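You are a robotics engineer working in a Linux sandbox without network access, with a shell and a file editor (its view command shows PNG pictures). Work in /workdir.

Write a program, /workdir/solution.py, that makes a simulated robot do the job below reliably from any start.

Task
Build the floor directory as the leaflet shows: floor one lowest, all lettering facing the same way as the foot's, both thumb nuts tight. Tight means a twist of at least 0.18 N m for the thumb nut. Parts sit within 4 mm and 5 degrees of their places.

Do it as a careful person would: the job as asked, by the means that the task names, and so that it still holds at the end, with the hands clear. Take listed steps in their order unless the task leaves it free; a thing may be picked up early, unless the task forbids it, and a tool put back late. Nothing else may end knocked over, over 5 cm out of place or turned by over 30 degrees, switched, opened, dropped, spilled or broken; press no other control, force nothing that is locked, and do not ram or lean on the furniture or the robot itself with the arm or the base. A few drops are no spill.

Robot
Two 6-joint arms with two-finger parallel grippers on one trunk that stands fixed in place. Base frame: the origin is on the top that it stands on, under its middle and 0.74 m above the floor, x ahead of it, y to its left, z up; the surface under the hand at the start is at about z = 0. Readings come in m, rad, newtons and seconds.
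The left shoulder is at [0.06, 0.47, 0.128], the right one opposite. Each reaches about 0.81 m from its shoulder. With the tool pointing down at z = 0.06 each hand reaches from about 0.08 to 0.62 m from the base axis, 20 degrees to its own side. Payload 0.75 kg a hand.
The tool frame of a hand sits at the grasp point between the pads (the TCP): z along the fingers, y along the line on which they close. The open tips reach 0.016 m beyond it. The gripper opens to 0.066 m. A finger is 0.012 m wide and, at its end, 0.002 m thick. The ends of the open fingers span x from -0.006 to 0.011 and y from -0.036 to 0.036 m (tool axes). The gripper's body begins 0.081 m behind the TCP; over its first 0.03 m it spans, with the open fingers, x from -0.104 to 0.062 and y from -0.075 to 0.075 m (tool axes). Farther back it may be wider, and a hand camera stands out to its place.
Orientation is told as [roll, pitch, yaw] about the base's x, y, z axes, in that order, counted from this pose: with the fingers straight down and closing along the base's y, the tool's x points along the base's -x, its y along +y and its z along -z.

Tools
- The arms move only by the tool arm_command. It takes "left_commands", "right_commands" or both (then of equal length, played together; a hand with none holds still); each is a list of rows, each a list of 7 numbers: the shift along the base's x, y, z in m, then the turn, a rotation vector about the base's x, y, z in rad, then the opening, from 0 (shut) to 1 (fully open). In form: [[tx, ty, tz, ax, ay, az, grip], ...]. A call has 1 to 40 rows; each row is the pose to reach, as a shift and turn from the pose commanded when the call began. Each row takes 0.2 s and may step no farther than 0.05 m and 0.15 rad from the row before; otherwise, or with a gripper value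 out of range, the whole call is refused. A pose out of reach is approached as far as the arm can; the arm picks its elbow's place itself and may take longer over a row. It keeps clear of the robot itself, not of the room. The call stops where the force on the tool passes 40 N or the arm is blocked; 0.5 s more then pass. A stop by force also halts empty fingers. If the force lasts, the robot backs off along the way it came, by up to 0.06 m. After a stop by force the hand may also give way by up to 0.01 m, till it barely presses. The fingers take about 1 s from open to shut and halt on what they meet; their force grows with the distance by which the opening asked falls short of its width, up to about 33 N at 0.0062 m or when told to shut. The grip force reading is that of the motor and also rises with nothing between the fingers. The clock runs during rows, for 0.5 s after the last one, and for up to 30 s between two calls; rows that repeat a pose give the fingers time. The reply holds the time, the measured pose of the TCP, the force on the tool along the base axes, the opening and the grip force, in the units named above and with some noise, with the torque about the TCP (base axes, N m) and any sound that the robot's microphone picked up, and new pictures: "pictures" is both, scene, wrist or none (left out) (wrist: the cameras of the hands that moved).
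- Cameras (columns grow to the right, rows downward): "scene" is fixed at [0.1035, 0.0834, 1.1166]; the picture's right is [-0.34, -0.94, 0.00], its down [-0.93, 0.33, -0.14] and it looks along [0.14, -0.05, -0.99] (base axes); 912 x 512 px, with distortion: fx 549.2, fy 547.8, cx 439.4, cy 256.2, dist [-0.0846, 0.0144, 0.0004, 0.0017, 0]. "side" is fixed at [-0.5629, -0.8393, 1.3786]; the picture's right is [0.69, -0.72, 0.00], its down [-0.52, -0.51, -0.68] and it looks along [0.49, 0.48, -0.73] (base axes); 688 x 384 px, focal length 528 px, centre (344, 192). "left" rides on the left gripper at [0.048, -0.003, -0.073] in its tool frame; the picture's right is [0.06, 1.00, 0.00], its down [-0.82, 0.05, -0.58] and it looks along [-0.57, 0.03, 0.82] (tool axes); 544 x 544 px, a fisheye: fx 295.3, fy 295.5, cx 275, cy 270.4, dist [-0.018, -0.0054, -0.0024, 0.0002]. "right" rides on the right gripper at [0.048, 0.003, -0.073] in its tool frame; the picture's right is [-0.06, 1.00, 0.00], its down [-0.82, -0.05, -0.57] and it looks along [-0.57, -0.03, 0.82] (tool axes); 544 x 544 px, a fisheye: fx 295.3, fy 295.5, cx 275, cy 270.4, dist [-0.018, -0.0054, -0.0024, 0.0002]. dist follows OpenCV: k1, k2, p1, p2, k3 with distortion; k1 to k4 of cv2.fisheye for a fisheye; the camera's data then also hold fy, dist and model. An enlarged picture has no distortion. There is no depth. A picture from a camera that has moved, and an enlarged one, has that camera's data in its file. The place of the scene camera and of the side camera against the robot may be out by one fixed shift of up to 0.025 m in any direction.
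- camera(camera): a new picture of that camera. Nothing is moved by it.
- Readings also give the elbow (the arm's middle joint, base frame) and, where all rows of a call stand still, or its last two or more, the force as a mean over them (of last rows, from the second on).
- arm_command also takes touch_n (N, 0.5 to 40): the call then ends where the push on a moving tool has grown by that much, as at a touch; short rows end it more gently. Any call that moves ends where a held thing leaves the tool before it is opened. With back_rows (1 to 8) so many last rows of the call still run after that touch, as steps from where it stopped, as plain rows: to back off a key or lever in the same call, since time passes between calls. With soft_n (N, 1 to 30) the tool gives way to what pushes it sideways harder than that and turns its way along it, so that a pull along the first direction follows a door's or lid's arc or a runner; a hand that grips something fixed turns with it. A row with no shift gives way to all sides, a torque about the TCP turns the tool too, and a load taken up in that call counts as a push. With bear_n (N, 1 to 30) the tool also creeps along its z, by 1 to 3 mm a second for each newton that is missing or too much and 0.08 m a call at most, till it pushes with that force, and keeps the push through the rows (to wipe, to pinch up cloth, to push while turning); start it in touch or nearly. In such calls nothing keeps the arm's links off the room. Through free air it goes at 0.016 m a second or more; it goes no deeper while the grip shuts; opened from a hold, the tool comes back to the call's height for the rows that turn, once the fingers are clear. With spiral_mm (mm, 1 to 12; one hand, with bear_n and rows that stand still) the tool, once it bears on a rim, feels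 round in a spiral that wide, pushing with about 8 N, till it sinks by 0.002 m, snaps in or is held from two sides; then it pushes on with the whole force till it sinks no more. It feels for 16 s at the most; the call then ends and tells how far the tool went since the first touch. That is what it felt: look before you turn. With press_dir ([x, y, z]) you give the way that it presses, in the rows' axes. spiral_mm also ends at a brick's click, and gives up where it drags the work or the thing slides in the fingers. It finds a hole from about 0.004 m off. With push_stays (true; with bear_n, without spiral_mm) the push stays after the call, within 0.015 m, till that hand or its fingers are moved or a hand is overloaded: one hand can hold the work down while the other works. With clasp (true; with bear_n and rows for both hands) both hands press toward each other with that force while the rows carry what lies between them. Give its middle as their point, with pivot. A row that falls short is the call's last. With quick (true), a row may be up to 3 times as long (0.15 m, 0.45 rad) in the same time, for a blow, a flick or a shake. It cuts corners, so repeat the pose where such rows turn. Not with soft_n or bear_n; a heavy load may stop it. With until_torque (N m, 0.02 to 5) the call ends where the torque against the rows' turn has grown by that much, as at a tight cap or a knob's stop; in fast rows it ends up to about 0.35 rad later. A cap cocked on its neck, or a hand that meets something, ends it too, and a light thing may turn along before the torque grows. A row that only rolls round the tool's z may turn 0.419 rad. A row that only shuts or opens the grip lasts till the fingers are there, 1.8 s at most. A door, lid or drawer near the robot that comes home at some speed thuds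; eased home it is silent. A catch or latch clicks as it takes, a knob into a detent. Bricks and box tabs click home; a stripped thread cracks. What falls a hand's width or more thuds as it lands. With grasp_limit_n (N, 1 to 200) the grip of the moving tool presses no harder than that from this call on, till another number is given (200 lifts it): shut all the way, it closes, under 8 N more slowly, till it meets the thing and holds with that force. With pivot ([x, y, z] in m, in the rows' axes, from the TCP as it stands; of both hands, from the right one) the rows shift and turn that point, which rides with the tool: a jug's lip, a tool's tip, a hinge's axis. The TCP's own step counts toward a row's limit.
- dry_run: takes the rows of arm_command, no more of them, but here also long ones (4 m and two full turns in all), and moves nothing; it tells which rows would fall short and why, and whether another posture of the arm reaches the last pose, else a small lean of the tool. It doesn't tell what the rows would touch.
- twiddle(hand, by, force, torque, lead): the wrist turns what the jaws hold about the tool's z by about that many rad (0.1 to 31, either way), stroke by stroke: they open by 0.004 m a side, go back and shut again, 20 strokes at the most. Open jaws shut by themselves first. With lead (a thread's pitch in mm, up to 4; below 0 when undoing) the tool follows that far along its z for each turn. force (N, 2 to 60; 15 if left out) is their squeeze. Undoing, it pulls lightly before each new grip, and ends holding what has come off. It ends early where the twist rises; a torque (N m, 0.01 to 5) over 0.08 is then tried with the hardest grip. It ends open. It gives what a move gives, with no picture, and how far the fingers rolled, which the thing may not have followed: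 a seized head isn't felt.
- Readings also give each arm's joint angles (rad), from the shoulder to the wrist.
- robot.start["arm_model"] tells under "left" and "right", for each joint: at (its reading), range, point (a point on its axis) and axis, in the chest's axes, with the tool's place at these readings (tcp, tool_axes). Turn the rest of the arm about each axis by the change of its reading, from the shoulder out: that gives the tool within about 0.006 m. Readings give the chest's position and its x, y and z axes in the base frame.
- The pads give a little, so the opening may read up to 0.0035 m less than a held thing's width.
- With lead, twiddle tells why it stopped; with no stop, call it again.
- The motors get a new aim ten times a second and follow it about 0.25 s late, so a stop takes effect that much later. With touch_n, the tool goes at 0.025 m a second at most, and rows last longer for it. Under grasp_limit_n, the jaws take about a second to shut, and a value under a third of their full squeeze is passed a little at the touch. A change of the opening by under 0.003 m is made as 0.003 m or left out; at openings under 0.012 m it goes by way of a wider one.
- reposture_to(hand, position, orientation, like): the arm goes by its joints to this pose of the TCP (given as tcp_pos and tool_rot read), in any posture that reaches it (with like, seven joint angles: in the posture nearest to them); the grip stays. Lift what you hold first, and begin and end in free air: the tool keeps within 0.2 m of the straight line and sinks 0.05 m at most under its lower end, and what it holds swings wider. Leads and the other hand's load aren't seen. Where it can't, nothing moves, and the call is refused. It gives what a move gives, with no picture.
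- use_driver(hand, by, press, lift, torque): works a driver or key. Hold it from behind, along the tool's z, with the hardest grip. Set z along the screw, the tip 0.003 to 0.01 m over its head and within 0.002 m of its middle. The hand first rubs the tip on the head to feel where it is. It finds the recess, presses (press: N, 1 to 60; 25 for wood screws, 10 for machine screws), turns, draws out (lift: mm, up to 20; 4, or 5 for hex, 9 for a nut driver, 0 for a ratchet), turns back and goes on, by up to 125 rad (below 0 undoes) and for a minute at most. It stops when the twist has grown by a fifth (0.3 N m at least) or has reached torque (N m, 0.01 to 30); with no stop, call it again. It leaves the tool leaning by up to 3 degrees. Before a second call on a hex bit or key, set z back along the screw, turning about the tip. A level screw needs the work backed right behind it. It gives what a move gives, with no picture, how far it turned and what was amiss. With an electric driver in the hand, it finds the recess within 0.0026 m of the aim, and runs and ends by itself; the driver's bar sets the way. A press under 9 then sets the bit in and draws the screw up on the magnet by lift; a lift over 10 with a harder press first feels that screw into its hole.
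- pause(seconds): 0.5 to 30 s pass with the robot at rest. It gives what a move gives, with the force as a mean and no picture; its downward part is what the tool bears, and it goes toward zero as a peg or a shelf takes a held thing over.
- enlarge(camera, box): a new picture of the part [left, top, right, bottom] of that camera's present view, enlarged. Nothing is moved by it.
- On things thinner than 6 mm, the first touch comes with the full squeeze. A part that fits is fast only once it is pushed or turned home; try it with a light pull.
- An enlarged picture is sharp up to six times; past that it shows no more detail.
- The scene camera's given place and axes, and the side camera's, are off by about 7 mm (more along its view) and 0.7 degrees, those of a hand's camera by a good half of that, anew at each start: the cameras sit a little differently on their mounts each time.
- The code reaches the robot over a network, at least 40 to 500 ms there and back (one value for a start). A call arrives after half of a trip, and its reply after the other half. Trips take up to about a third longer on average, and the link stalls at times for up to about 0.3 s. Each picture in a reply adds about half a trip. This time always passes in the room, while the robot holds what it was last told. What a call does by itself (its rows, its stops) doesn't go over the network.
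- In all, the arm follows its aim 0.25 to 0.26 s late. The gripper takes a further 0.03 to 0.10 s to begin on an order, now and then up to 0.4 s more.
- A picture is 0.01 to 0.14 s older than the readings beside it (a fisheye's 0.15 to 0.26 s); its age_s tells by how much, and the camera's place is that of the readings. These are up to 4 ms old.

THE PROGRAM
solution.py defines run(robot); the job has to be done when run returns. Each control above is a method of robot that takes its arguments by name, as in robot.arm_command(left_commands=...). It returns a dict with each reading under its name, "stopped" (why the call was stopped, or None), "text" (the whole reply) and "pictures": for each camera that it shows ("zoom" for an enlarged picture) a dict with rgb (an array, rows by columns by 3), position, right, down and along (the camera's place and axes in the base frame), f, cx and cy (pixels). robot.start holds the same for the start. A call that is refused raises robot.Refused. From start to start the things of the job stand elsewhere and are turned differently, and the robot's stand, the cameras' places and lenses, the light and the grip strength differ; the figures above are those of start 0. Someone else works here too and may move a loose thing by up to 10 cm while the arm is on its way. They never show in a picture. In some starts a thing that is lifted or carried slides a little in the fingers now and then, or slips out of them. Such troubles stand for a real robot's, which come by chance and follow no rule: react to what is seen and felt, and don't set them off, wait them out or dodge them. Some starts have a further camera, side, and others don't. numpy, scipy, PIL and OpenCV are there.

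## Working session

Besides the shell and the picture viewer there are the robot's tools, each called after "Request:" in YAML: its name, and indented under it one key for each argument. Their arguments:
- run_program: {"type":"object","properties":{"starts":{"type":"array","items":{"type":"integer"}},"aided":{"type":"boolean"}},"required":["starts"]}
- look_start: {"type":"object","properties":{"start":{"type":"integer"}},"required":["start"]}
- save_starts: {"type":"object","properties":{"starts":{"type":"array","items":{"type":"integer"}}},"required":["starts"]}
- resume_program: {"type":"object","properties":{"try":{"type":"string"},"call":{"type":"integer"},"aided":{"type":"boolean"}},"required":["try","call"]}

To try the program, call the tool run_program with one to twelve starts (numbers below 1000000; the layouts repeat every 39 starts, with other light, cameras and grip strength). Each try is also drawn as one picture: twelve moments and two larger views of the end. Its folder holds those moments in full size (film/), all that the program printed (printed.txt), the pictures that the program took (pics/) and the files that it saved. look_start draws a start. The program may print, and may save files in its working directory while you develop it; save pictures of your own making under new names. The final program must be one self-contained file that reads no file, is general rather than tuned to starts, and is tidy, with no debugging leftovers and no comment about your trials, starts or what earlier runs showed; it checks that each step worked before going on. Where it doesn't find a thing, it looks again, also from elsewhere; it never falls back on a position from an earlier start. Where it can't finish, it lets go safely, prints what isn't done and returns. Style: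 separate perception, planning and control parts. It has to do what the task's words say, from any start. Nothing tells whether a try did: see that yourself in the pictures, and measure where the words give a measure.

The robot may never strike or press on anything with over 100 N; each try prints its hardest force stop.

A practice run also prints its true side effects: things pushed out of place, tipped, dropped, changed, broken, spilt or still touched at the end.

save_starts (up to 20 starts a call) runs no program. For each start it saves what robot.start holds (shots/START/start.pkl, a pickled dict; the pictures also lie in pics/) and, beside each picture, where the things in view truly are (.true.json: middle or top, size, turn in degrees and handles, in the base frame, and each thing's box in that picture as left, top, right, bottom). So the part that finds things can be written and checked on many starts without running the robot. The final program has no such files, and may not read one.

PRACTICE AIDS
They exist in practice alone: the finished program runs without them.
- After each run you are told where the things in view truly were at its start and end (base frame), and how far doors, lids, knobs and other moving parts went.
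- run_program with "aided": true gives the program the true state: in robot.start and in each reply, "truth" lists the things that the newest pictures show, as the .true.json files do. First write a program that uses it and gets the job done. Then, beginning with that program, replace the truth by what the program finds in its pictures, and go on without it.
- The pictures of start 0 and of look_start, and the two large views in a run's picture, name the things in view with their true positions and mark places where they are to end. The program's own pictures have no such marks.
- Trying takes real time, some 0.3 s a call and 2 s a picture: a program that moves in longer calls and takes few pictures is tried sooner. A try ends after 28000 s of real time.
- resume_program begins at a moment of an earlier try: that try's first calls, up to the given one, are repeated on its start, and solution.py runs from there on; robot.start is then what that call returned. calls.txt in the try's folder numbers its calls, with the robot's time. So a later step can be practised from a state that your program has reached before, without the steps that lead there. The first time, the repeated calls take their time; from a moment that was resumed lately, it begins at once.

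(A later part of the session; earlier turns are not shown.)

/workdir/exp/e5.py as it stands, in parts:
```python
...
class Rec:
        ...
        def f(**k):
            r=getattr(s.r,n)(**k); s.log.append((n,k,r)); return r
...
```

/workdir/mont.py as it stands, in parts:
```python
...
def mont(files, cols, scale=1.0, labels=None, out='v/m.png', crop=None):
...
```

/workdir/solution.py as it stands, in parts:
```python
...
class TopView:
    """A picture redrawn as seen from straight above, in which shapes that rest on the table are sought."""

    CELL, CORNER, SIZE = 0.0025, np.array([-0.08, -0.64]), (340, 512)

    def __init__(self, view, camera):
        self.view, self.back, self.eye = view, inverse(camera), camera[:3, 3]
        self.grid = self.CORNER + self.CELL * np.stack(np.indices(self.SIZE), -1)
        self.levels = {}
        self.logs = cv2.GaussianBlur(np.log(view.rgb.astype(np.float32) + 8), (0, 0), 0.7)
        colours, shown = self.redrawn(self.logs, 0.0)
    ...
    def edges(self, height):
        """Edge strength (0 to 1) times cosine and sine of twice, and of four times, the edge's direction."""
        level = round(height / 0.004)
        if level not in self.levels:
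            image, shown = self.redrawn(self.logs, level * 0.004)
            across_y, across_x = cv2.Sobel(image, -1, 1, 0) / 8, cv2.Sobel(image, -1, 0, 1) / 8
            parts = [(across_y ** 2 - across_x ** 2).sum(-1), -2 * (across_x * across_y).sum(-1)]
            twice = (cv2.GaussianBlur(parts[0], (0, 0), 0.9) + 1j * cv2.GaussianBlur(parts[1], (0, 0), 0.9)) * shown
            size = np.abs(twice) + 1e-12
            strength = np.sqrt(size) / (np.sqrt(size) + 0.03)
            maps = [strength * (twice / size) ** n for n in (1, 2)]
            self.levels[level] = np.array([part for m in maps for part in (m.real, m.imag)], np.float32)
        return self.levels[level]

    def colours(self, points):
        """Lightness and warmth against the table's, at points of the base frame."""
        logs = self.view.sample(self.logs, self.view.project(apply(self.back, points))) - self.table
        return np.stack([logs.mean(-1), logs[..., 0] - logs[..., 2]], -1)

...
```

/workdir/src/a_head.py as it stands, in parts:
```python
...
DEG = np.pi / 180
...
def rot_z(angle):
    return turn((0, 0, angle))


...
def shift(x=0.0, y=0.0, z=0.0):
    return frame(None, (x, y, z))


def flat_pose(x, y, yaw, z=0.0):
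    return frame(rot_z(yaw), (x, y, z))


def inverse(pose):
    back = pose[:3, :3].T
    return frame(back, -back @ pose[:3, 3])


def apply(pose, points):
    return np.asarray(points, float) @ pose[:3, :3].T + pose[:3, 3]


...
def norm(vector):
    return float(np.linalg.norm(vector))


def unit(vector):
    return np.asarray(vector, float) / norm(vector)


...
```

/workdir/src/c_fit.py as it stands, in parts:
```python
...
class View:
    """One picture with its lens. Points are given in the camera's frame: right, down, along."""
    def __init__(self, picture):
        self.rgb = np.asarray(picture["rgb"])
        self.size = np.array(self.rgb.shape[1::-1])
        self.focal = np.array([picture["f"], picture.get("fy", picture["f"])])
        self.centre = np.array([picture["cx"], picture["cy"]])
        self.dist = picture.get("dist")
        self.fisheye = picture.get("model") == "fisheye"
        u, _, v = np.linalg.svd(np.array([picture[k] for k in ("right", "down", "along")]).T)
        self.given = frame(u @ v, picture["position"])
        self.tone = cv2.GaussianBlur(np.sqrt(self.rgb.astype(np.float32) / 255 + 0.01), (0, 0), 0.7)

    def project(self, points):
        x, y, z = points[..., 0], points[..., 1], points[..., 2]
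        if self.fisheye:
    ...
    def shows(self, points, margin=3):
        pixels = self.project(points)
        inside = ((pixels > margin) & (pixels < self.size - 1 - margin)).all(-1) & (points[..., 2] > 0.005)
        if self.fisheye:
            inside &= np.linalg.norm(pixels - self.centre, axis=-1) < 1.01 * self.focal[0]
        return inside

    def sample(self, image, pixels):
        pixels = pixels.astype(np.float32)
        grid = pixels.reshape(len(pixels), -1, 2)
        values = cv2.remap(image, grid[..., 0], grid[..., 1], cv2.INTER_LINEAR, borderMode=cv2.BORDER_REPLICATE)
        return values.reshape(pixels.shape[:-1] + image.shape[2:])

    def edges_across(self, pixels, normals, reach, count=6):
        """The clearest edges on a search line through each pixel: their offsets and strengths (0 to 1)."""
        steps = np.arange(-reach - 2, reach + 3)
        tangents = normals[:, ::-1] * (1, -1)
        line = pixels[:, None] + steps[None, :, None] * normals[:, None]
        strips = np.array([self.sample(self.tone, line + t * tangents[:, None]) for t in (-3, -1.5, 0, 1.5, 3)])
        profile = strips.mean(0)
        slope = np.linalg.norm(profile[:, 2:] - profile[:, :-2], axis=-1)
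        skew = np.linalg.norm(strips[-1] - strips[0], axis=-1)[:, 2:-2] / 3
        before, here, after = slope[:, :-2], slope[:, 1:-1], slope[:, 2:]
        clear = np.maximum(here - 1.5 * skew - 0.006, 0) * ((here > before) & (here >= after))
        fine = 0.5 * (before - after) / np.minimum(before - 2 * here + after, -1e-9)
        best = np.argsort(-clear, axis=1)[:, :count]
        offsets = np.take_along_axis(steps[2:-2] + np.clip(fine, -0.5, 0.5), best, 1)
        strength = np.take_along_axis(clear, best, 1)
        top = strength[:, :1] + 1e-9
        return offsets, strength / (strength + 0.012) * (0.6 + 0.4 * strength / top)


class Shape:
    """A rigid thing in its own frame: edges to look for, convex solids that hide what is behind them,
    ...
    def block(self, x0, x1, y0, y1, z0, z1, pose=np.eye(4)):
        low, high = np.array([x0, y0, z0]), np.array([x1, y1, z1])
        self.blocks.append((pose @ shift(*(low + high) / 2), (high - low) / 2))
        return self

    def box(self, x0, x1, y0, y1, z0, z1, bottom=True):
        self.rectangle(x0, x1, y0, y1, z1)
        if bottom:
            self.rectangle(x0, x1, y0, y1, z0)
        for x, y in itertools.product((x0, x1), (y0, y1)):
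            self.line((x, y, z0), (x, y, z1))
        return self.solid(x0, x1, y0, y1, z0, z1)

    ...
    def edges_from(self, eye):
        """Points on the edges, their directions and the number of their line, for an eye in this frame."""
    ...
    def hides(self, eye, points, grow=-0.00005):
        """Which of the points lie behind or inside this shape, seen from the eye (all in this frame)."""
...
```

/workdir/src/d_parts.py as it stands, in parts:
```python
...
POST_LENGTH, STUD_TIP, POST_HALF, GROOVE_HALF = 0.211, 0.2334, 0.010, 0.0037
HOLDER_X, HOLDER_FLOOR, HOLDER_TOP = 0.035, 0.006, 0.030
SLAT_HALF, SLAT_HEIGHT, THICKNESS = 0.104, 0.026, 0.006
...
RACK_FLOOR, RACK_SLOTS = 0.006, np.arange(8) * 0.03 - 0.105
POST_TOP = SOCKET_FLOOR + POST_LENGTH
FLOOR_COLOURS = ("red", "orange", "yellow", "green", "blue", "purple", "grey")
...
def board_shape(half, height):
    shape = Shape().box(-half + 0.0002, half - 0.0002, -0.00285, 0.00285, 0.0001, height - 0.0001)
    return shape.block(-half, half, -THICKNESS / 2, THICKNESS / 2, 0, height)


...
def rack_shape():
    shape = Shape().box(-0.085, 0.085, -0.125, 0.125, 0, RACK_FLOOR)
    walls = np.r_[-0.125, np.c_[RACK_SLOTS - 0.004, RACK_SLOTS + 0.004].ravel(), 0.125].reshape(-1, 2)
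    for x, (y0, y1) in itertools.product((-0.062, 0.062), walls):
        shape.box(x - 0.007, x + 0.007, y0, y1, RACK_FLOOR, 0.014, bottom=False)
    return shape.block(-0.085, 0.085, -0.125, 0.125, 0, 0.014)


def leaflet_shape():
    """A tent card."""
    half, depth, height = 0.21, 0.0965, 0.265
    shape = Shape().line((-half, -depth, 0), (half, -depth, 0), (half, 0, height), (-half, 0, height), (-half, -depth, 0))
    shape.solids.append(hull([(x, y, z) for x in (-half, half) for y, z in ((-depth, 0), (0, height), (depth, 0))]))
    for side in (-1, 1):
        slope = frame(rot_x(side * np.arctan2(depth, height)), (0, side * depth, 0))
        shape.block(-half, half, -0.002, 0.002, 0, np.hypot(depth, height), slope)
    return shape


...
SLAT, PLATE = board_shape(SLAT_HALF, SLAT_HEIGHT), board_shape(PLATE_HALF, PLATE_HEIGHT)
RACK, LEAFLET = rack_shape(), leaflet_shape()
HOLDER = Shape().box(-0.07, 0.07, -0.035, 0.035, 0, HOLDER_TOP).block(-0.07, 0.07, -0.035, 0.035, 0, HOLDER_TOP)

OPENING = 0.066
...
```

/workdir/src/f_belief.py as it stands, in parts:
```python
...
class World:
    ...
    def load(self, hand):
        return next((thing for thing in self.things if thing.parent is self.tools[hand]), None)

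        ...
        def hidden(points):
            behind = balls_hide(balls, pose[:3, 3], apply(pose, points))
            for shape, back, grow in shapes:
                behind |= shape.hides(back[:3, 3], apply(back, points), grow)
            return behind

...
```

View /workdir/start0/pics/000_scene.png

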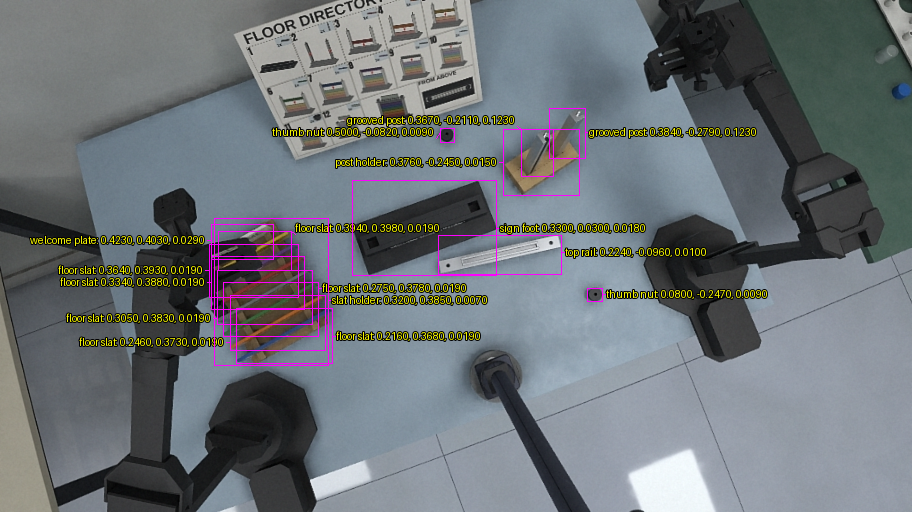

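View /workdir/start0/pics/000_side.png

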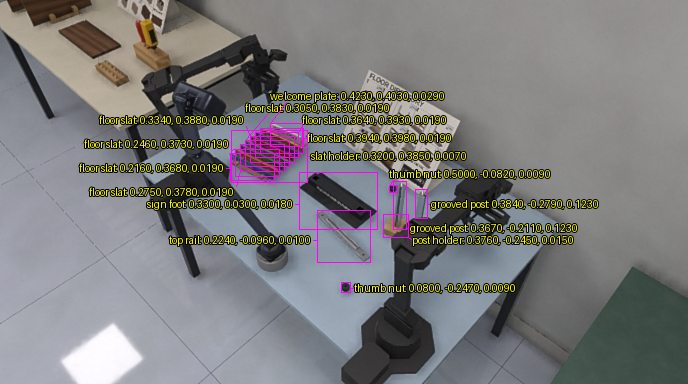

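```bash
cd /workdir && cat mont.py && ls runs dev v | head -120 && python3 -c "
import pickle
L=pickle.load(open('layouts.pkl','rb'))
for x in L[0]: print(x)
"
```

```text
import sys, numpy as np, cv2
def mont(files, cols, scale=1.0, labels=None, out='v/m.png', crop=None):
    ims=[]
    for i,f in enumerate(files):
        im=cv2.imread(f) if isinstance(f,str) else f
        if crop: im=im[crop[1]:crop[3],crop[0]:crop[2]]
        im=cv2.resize(im,None,fx=scale,fy=scale,interpolation=cv2.INTER_AREA if scale<1 else cv2.INTER_CUBIC)
        cv2.putText(im,str(labels[i]) if labels else (f.split('/')[-1] if isinstance(f,str) else str(i)),(4,16),0,0.5,(0,255,255),1)
        ims.append(im)
    H=max(i.shape[0] for i in ims);W=max(i.shape[1] for i in ims)
    rows=(len(ims)+cols-1)//cols
    M=np.zeros((rows*H,cols*W,3),np.uint8)
    for k,im in enumerate(ims):
        r,c=divmod(k,cols); M[r*H:r*H+im.shape[0],c*W:c*W+im.shape[1]]=im
    cv2.imwrite(out,M)
dev:
base.py
dims.py
f1.py
f2.py
f3.py
f4.py
f5.py
fv.py
m1.py
m2.py
m3.py
m4.py
m5.py
m6.py
m7.py
m8.py
plot.py
r1.py
r2.py
r3.py
r4.py
view.py

runs:
003_start7
004_start0
005_start0
006_start0
006_start12
006_start14
006_start23
007_start12
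008_start0
009_start1
009_start14
009_start2
009_start24
009_start28
009_start34
009_start5
009_start6

v:
a.png
b.png
sc0.png
sc12.png
sc24.png
sc36.png
{'name': 'grooved post', 'centre': [0.367, -0.211, 0.123], 'size': [0.02, 0.02, 0.233], 'yaw': -166.0, 'tilt': 0, 'foot_top_z': [0.006, 0.24], 'box': [-45, 183, -6, 222]}
{'name': 'grooved post', 'centre': [0.384, -0.279, 0.123], 'size': [0.02, 0.02, 0.233], 'yaw': -76.0, 'tilt': 0, 'foot_top_z': [0.006, 0.24]}
{'name': 'top rail', 'centre': [0.224, -0.096, 0.01], 'size': [0.252, 0.026, 0.02], 'yaw': -97.0, 'tilt': 0, 'foot_top_z': [0.0, 0.02], 'box': [-33, 48, 92, 155]}
{'name': 'floor slat', 'centre': [0.334, 0.388, 0.019], 'size': [0.208, 0.006, 0.026], 'yaw': -80.0, 'tilt': 0, 'foot_top_z': [0.006, 0.032], 'box': [231, 151, 396, 177]}
{'name': 'floor slat', 'centre': [0.246, 0.373, 0.019], 'size': [0.208, 0.006, 0.026], 'yaw': -80.0, 'tilt': 0, 'foot_top_z': [0.006, 0.032], 'box': [221, 83, 401, 110]}
{'name': 'floor slat', 'centre': [0.394, 0.398, 0.019], 'size': [0.208, 0.006, 0.026], 'yaw': -80.0, 'tilt': 0, 'foot_top_z': [0.006, 0.032], 'box': [237, 194, 393, 218]}
{'name': 'floor slat', 'centre': [0.275, 0.378, 0.019], 'size': [0.208, 0.006, 0.026], 'yaw': -80.0, 'tilt': 0, 'foot_top_z': [0.006, 0.032], 'box': [223, 107, 400, 133]}
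{'name': 'floor slat', 'centre': [0.216, 0.368, 0.019], 'size': [0.208, 0.006, 0.026], 'yaw': -80.0, 'tilt': 0, 'foot_top_z': [0.006, 0.032], 'box': [218, 60, 401, 88]}
{'name': 'floor slat', 'centre': [0.364, 0.393, 0.019], 'size': [0.208, 0.006, 0.026], 'yaw': -80.0, 'tilt': 0, 'foot_top_z': [0.006, 0.032], 'box': [234, 173, 395, 198]}
{'name': 'floor slat', 'centre': [0.305, 0.383, 0.019], 'size': [0.208, 0.006, 0.026], 'yaw': -80.0, 'tilt': 0, 'foot_top_z': [0.006, 0.032], 'box': [227, 129, 398, 155]}
{'name': 'welcome plate', 'centre': [0.423, 0.403, 0.029], 'size': [0.15, 0.006, 0.045], 'yaw': -80.0, 'tilt': 0, 'foot_top_z': [0.006, 0.051], 'box': [260, 215, 374, 241]}
{'name': 'thumb nut', 'centre': [0.5, -0.082, 0.009], 'size': [0.027, 0.027, 0.018], 'yaw': -103.0, 'tilt': 0, 'foot_top_z': [0.0, 0.018], 'box': [40, 238, 54, 253]}
{'name': 'thumb nut', 'centre': [0.08, -0.247, 0.009], 'size': [0.027, 0.027, 0.018], 'yaw': 61.0, 'tilt': 0, 'foot_top_z': [0.0, 0.018]}
{'name': 'post holder', 'centre': [0.376, -0.245, 0.015], 'size': [0.14, 0.07, 0.03], 'yaw': -76.0, 'tilt': 0, 'foot_top_z': [0.0, 0.03], 'box': [-39, 156, 18, 222]}
{'name': 'slat holder', 'centre': [0.32, 0.385, 0.007], 'size': [0.17, 0.25, 0.014], 'yaw': -80.0, 'tilt': 0, 'foot_top_z': [0.0, 0.014], 'box': [228, 49, 398, 237]}
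{'name': 'sign foot', 'centre': [0.33, 0.03, 0.018], 'size': [0.28, 0.11, 0.036], 'yaw': -90.0, 'tilt': 0, 'foot_top_z': [0.0, 0.036], 'box': [1, 88, 168, 209]}
```

```bash
cd /workdir && cat > dev/s1.py <<'E'
from fv import *
ims=[];lab=[]
for k in range(0,8,2):
    d=load(9,k); P=[(kw['camera'],r['pictures'][kw['camera']]) for n,kw,r in d['log'] if n=='camera']
    if k==0: print([c for c,_ in P])
    ims.append(cv2.resize(P[0][1]['rgb'][:,60:-60,::-1],(544,352))); lab.append(k)
    for j in (6,7,9,10): ims.append(P[j][1]['rgb'][...,::-1].copy()); lab.append(P[j][0])
mont(ims,5,0.66,lab,'v/a.png')
L=pickle.load(open('layouts.pkl','rb'))
print({x['foot_top_z'][0] for l in (L.values() if isinstance(L,dict) else L) for x in l if x['name'] in('sign foot','top rail')})
E
python3 dev/s1.py
```

```text
['scene', 'side', 'left', 'left', 'right', 'right', 'left', 'left', 'right', 'right', 'right']
{0.0}
```

View /workdir/v/a.png

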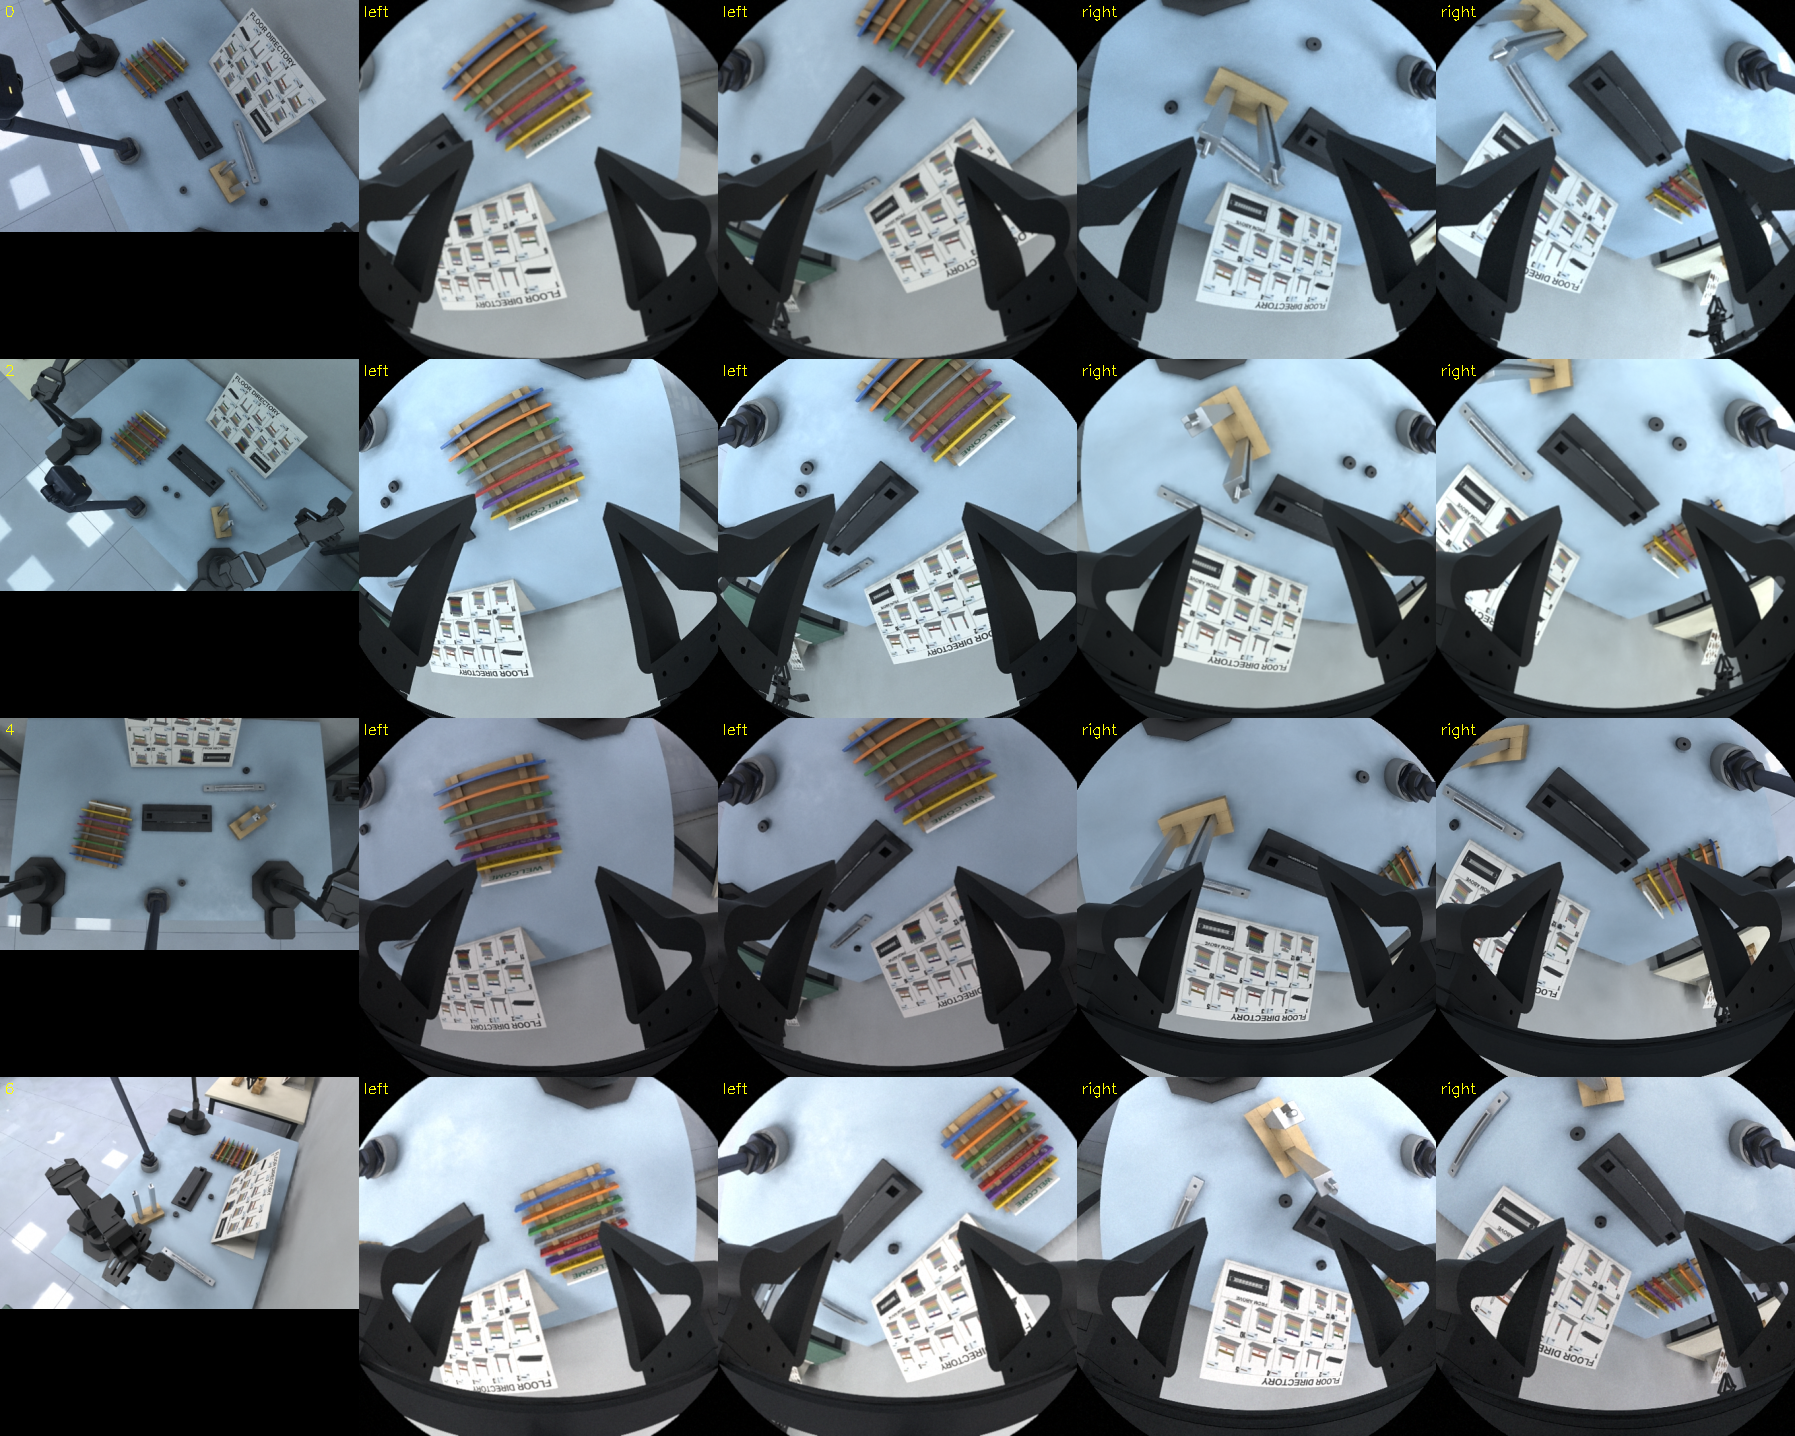

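```bash
cd /workdir && ls runs/004_start0/pics runs/005_start0/pics runs/003_start7/pics | grep png | tr '\n' ' '; ls pics | head; python3 - <<'E'
import glob,cv2
from mont import mont
F=sorted(glob.glob('runs/00[345]*/pics/*zoom*.png'))
print(len(F)); mont(F[:18],6,0.42,[f[5:8]+f.split('/')[-1] for f in F[:18]],'v/a.png')
E
```

```text
000_left.png 000_right.png 000_scene.png 000_side.png 001_zoom.png 002_zoom.png 003_zoom.png 004_zoom.png 005_zoom.png 006_zoom.png 007_zoom.png 008_zoom.png 000_left.png 000_right.png 000_scene.png 000_side.png 004_right.png 005_zoom.png 006_zoom.png 008_zoom.png 009_zoom.png 011_right.png 000_left.png 000_right.png 000_scene.png 000_side.png 004_zoom.png 005_zoom.png 006_zoom.png 009_zoom.png 010_zoom.png 012_zoom.png 018_right.png 019_zoom.png 020_zoom.png 023_right.png 024_zoom.png 025_zoom.png 028_right.png 029_zoom.png 030_zoom.png 034_right.png 035_zoom.png 036_zoom.png 038_right.png 039_zoom.png 041_zoom.png 043_right.png 044_zoom.png 045_zoom.png 048_right.png 049_zoom.png 053_right.png 054_zoom.png 058_left.png 059_zoom.png 062_left.png 063_zoom.png 065_left.png 066_zoom.png 069_zoom.png 070_zoom.png 071_zoom.png 072_zoom.png 073_zoom.png 074_zoom.png 41
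```

View /workdir/v/a.png

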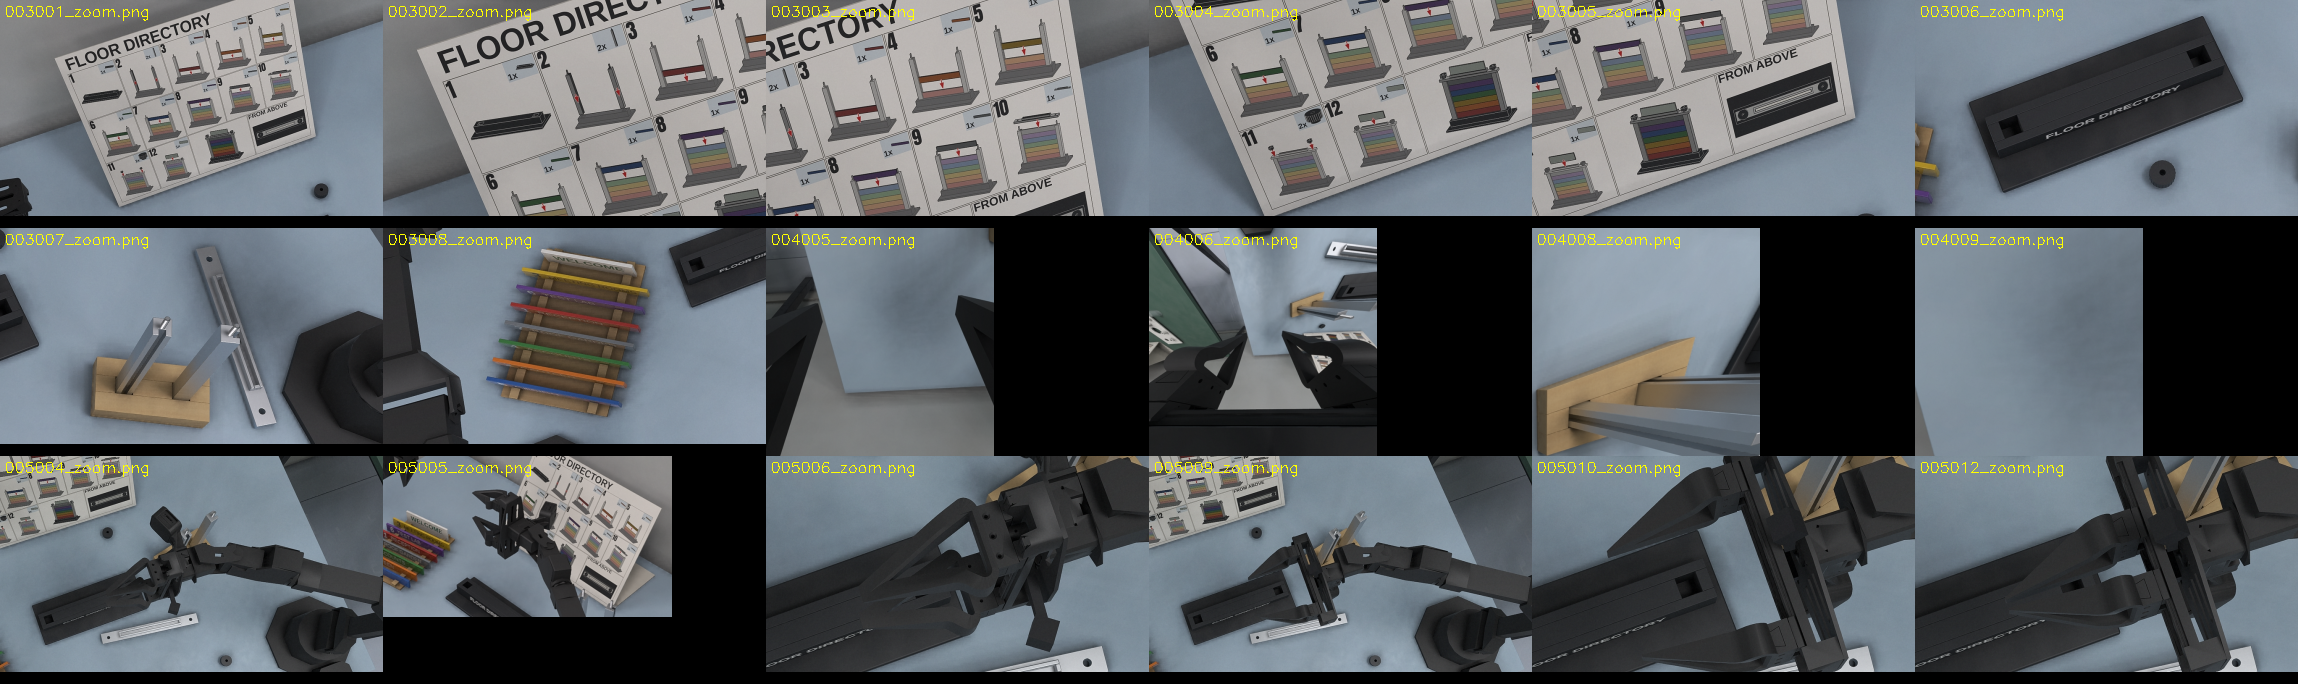

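```bash
cd /workdir && cat > src/e_search.py <<'E'
# ======================================================================================================
# Perception: searching the table
# ======================================================================================================

def dark(colours):
    return colours.mean(-1) < -0.5


def wooden(colours):
    return colours[..., 0] - colours[..., 2] > 0.3


class TopView:
    """A picture redrawn as seen from straight above, in which shapes that rest on the table are sought.
    Colours are logarithms, counted from the table's."""

    CELL, CORNER, SIZE = 0.0025, np.array([-0.08, -0.66]), (340, 528)

    def __init__(self, view, camera, hidden):
        self.view, self.back, self.levels = view, inverse(camera), {}
        self.grid = self.CORNER + self.CELL * np.stack(np.indices(self.SIZE), -1)
        seen = self.seen(0.0)[2::4, 2::4]
        bare = view.shows(seen) & ~hidden(seen.reshape(-1, 3)).reshape(seen.shape[:2])
        self.bare = np.kron(bare, np.ones((4, 4), bool))
        middle = self.bare & (np.abs(self.grid - (0.3, 0)) < (0.25, 0.45)).all(-1)
        self.table = np.median(view.colours(self.seen(0.0))[middle], 0) if middle.any() else np.zeros(3)

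    def seen(self, height):
        return apply(self.back, np.dstack([self.grid, np.full(self.SIZE, height)]))

    def edges(self, height):
        """Edge strength (0 to 1) times cosine and sine of twice, and of four times, the edge's direction."""
        level = round(height / 0.004)
        if level not in self.levels:
            image = self.view.colours(self.seen(level * 0.004))
            across_y, across_x = cv2.Sobel(image, -1, 1, 0) / 8, cv2.Sobel(image, -1, 0, 1) / 8
            parts = [(across_y ** 2 - across_x ** 2).sum(-1), -2 * (across_x * across_y).sum(-1)]
            twice = (cv2.GaussianBlur(parts[0], (0, 0), 0.9) + 1j * cv2.GaussianBlur(parts[1], (0, 0), 0.9)) * self.bare
            size = np.abs(twice) + 1e-12
            strength = np.sqrt(size) / (np.sqrt(size) + 0.03)
            maps = [strength * (twice / size) ** n / n for n in (1, 2)]
            self.levels[level] = np.array([part for m in maps for part in (m.real, m.imag)], np.float32)
        return self.levels[level]

    def candidates(self, shape, rest, tint, allowed, count):
        """The likeliest poses of a shape that rests on the table as rest says, within the mask allowed."""
        eye = apply(inverse(rest), (0, 0, 5.0))
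        points, directions, _ = shape.edges_from(eye)
        keep = ~shape.hides(eye, points)
        points, directions = apply(rest, points[keep]), directions[keep] @ rest[:3, :3].T
        level = np.flatnonzero((np.abs(directions[:, 2]) < 0.1) & (points[:, 2] < 0.06))
        chosen = level[np.linspace(0, len(level) - 1, 64).astype(int)]
        points, headings = points[chosen], np.arctan2(directions[chosen, 1], directions[chosen, 0])
        tinted = np.zeros(self.SIZE, np.float32)
        if tint:
            tinted[tint(self.view.colours(self.seen(points[:, 2].mean())) - self.table) & self.bare] = 1
        best, best_yaw = np.zeros(self.SIZE, np.float32), np.zeros(self.SIZE)
        size = np.linalg.norm(points[:, :2], axis=1).max()
        for yaw in np.arange(0, (np.pi if size > 0.02 else 0.01), 0.006 / size):
            total = np.zeros(self.SIZE, np.float32)
            for number, (point, angle) in enumerate(zip(points @ rot_z(yaw).T, headings + yaw)):
                weights = np.float32([np.cos(2 * angle), np.sin(2 * angle), np.cos(4 * angle), np.sin(4 * angle)])
                total += self.fetched(np.tensordot(weights, self.edges(point[2]), 1), point)
                if number % 2:
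                    total += 2 * self.fetched(tinted, 0.7 * point)
            better = total > best
            best[better], best_yaw[better] = total[better], yaw
        best[~allowed] = 0
        poses, floor = [], 0.5 * best.max()
        while len(poses) < count and best.max() > floor:
            cell = np.unravel_index(best.argmax(), self.SIZE)
            poses.append(flat_pose(*self.grid[cell], best_yaw[cell]) @ rest)
            best[np.linalg.norm(self.grid - self.grid[cell], axis=-1) < 0.012] = 0
        return poses

    def fetched(self, image, offset):
        return np.roll(image, -np.round(offset[:2] / self.CELL).astype(int), (0, 1))


class CardSearch:
    """Gathers evidence for the leaflet's pose: along its outline, paper is lighter and warmer than the rest."""

    def __init__(self):
        ranges = np.arange(0.4, 0.8, 0.01), np.arange(-0.3, 0.3, 0.01), np.arange(-120, -59, 3) * DEG
        self.places = np.array(np.meshgrid(*ranges), np.float32).reshape(3, -1).T
        self.votes = np.zeros(len(self.places))

    def add(self, view, camera):
        points, directions, _ = LEAFLET.edges_from(np.zeros(3))
        inward = np.cross(unit((0, -CARD_HEIGHT, CARD_DEPTH)), directions[20::64])
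        paper = cv2.dilate(view.logs @ np.float32([1.3, 0.4, -0.7]), np.ones((3, 3)))
        paper[view.logs.mean(-1) < np.percentile(view.logs.mean(-1), 80) - 0.8] = np.nan
        x, y, yaw = self.places.T
        for point, way in zip(points[20::64], inward):
            tones = []
            for u, v, z in (point + 0.006 * way, point - 0.012 * way):
                spots = np.c_[x + u * np.cos(yaw) - v * np.sin(yaw), y + u * np.sin(yaw) + v * np.cos(yaw), z + 0 * x]
                seen = apply(inverse(camera), spots).reshape(-1, 21, 3)
                tones.append(np.where(view.shows(seen), view.sample(paper, view.project(seen)), np.nan).ravel())
            self.votes += np.nan_to_num(np.clip((tones[0] - tones[1]) / 0.12, -1, 1) - 0.3)

    def best(self):
        return flat_pose(*self.places[self.votes.argmax()]) if self.votes.max() > 8 else None


E
python3 - <<'E'
import re
p='/workdir/src/c_fit.py'; s=open(p).read()
s=s.replace('''(0, 0), 0.7)

    def project(''','''(0, 0), 0.7)
        self.logs = cv2.GaussianBlur(np.log(self.rgb.astype(np.float32) + 8), (0, 0), 0.7)

    def project(''')
s=s.replace('''    def edges_across(''','''    def colours(self, points):
        return self.sample(self.logs, self.project(points))

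    def edges_across(''')
open(p,'w').write(s)
p='/workdir/src/d_parts.py'; s=open(p).read()
s=s.replace('''    half, depth, height = 0.21, 0.0965, 0.265
''','''    half, depth, height = CARD_HALF, CARD_DEPTH, CARD_HEIGHT
''').replace("POST_TOP =","CARD_HALF, CARD_DEPTH, CARD_HEIGHT = 0.21, 0.0965, 0.265\nPOST_TOP =")
s=s.replace("shape.block(-half, half, -0.002, 0.002, 0, np.hypot(depth, height), slope)","shape.block(-half - 0.008, half + 0.008, -0.006, 0.006, 0, np.hypot(depth, height) + 0.005, slope)")
s=s.replace('''def leaflet_shape():''','''def full_rack_shape():
    """The rack before it is known which board stands where."""
    shape = Shape().box(-0.085, 0.085, -0.125, 0.125, 0, RACK_FLOOR).block(-0.104, 0.104, -0.125, 0.125, 0, 0.051)
    for y in RACK_SLOTS[1:-1]:
        shape.add(board_shape(SLAT_HALF, SLAT_HEIGHT), shift(0, y, RACK_FLOOR))
    return shape


def holder_shape(full=False):
    """The posts' holder; if full, with posts whose grooves are not yet known."""
    shape = Shape().box(-0.07, 0.07, -0.035, 0.035, 0, HOLDER_TOP).block(-0.07, 0.07, -0.035, 0.035, 0, HOLDER_TOP)
    for x in (-HOLDER_X, HOLDER_X) if full else ():
        sides = x - POST_HALF, x + POST_HALF, -POST_HALF, POST_HALF, HOLDER_TOP
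        shape.box(*sides, HOLDER_FLOOR + POST_LENGTH).block(*sides, HOLDER_FLOOR + STUD_TIP)
    return shape


def leaflet_shape():''')
s=s.replace('''RACK, LEAFLET = rack_shape(), leaflet_shape()
HOLDER = Shape().box(-0.07, 0.07, -0.035, 0.035, 0, HOLDER_TOP).block(-0.07, 0.07, -0.035, 0.035, 0, HOLDER_TOP)
''','''RACK, FULL_RACK, HOLDER, FULL_HOLDER = rack_shape(), full_rack_shape(), holder_shape(), holder_shape(full=True)
LEAFLET = leaflet_shape()
''')
open(p,'w').write(s)
E
cat > dev/s2.py <<'E'
from fv import *
import time
L=pickle.load(open('layouts.pkl','rb'))
for k in range(8):
    d=load(9,k); s=int(sorted(glob.glob('runs/009_*'))[k].split('start')[1]); P=[r['pictures'][kw['camera']] for n,kw,r in d['log'] if n=='camera']
    C=CardSearch(); out=[]; t=time.time()
    for j in (0,7,10,6,9):
        v=View(P[j]); C.add(v,v.given); out.append(np.r_[C.places[C.votes.argmax()]*(1e3,1e3,1/DEG),C.votes.max()].round().astype(int).tolist())
    print(s,out,[(x['centre'][:2],x['yaw']) for x in L[s] if x['name']=='leaflet'],round(time.time()-t,1))
E
python3 dev/s2.py
```

```text
1 [[640, -10, -90, 20], [540, -20, -84, 12], [590, -50, -105, 14], [600, -30, -93, 17], [590, -40, -90, 29]] [([0.579, -0.015], -91.0)] 6.2
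14 [[720, 60, -90, 21], [720, 60, -90, 31], [670, 60, -87, 30], [660, 60, -87, 33], [670, 60, -87, 43]] [] 5.6
2 [[660, -160, -96, 22], [660, -160, -96, 30], [660, -160, -96, 38], [660, -160, -96, 38], [660, -160, -96, 46]] [] 5.2
24 [[620, 0, -90, 20], [620, 0, -90, 29], [610, 0, -93, 28], [610, 10, -87, 39], [610, 10, -87, 47]] [([0.573, -0.006], -90.0)] 5.7
28 [[660, -90, -90, 17], [600, -110, -90, 13], [600, -170, -90, 8], [610, -100, -87, 19], [640, -150, -78, 19]] [] 5.3
34 [[660, 20, -87, 18], [660, 30, -87, 28], [660, 30, -87, 36], [660, 30, -87, 48], [670, 30, -87, 61]] [] 5.2
5 [[560, 0, -84, 4], [570, -50, -81, 12], [570, -50, -81, 19], [570, -50, -87, 20], [570, -50, -87, 38]] [([0.559, -0.045], -85.0)] 5.3
6 [[690, -90, -93, 18], [680, -90, -87, 29], [680, -90, -87, 46], [680, -90, -87, 61], [680, -90, -87, 78]] [] 5.5
```

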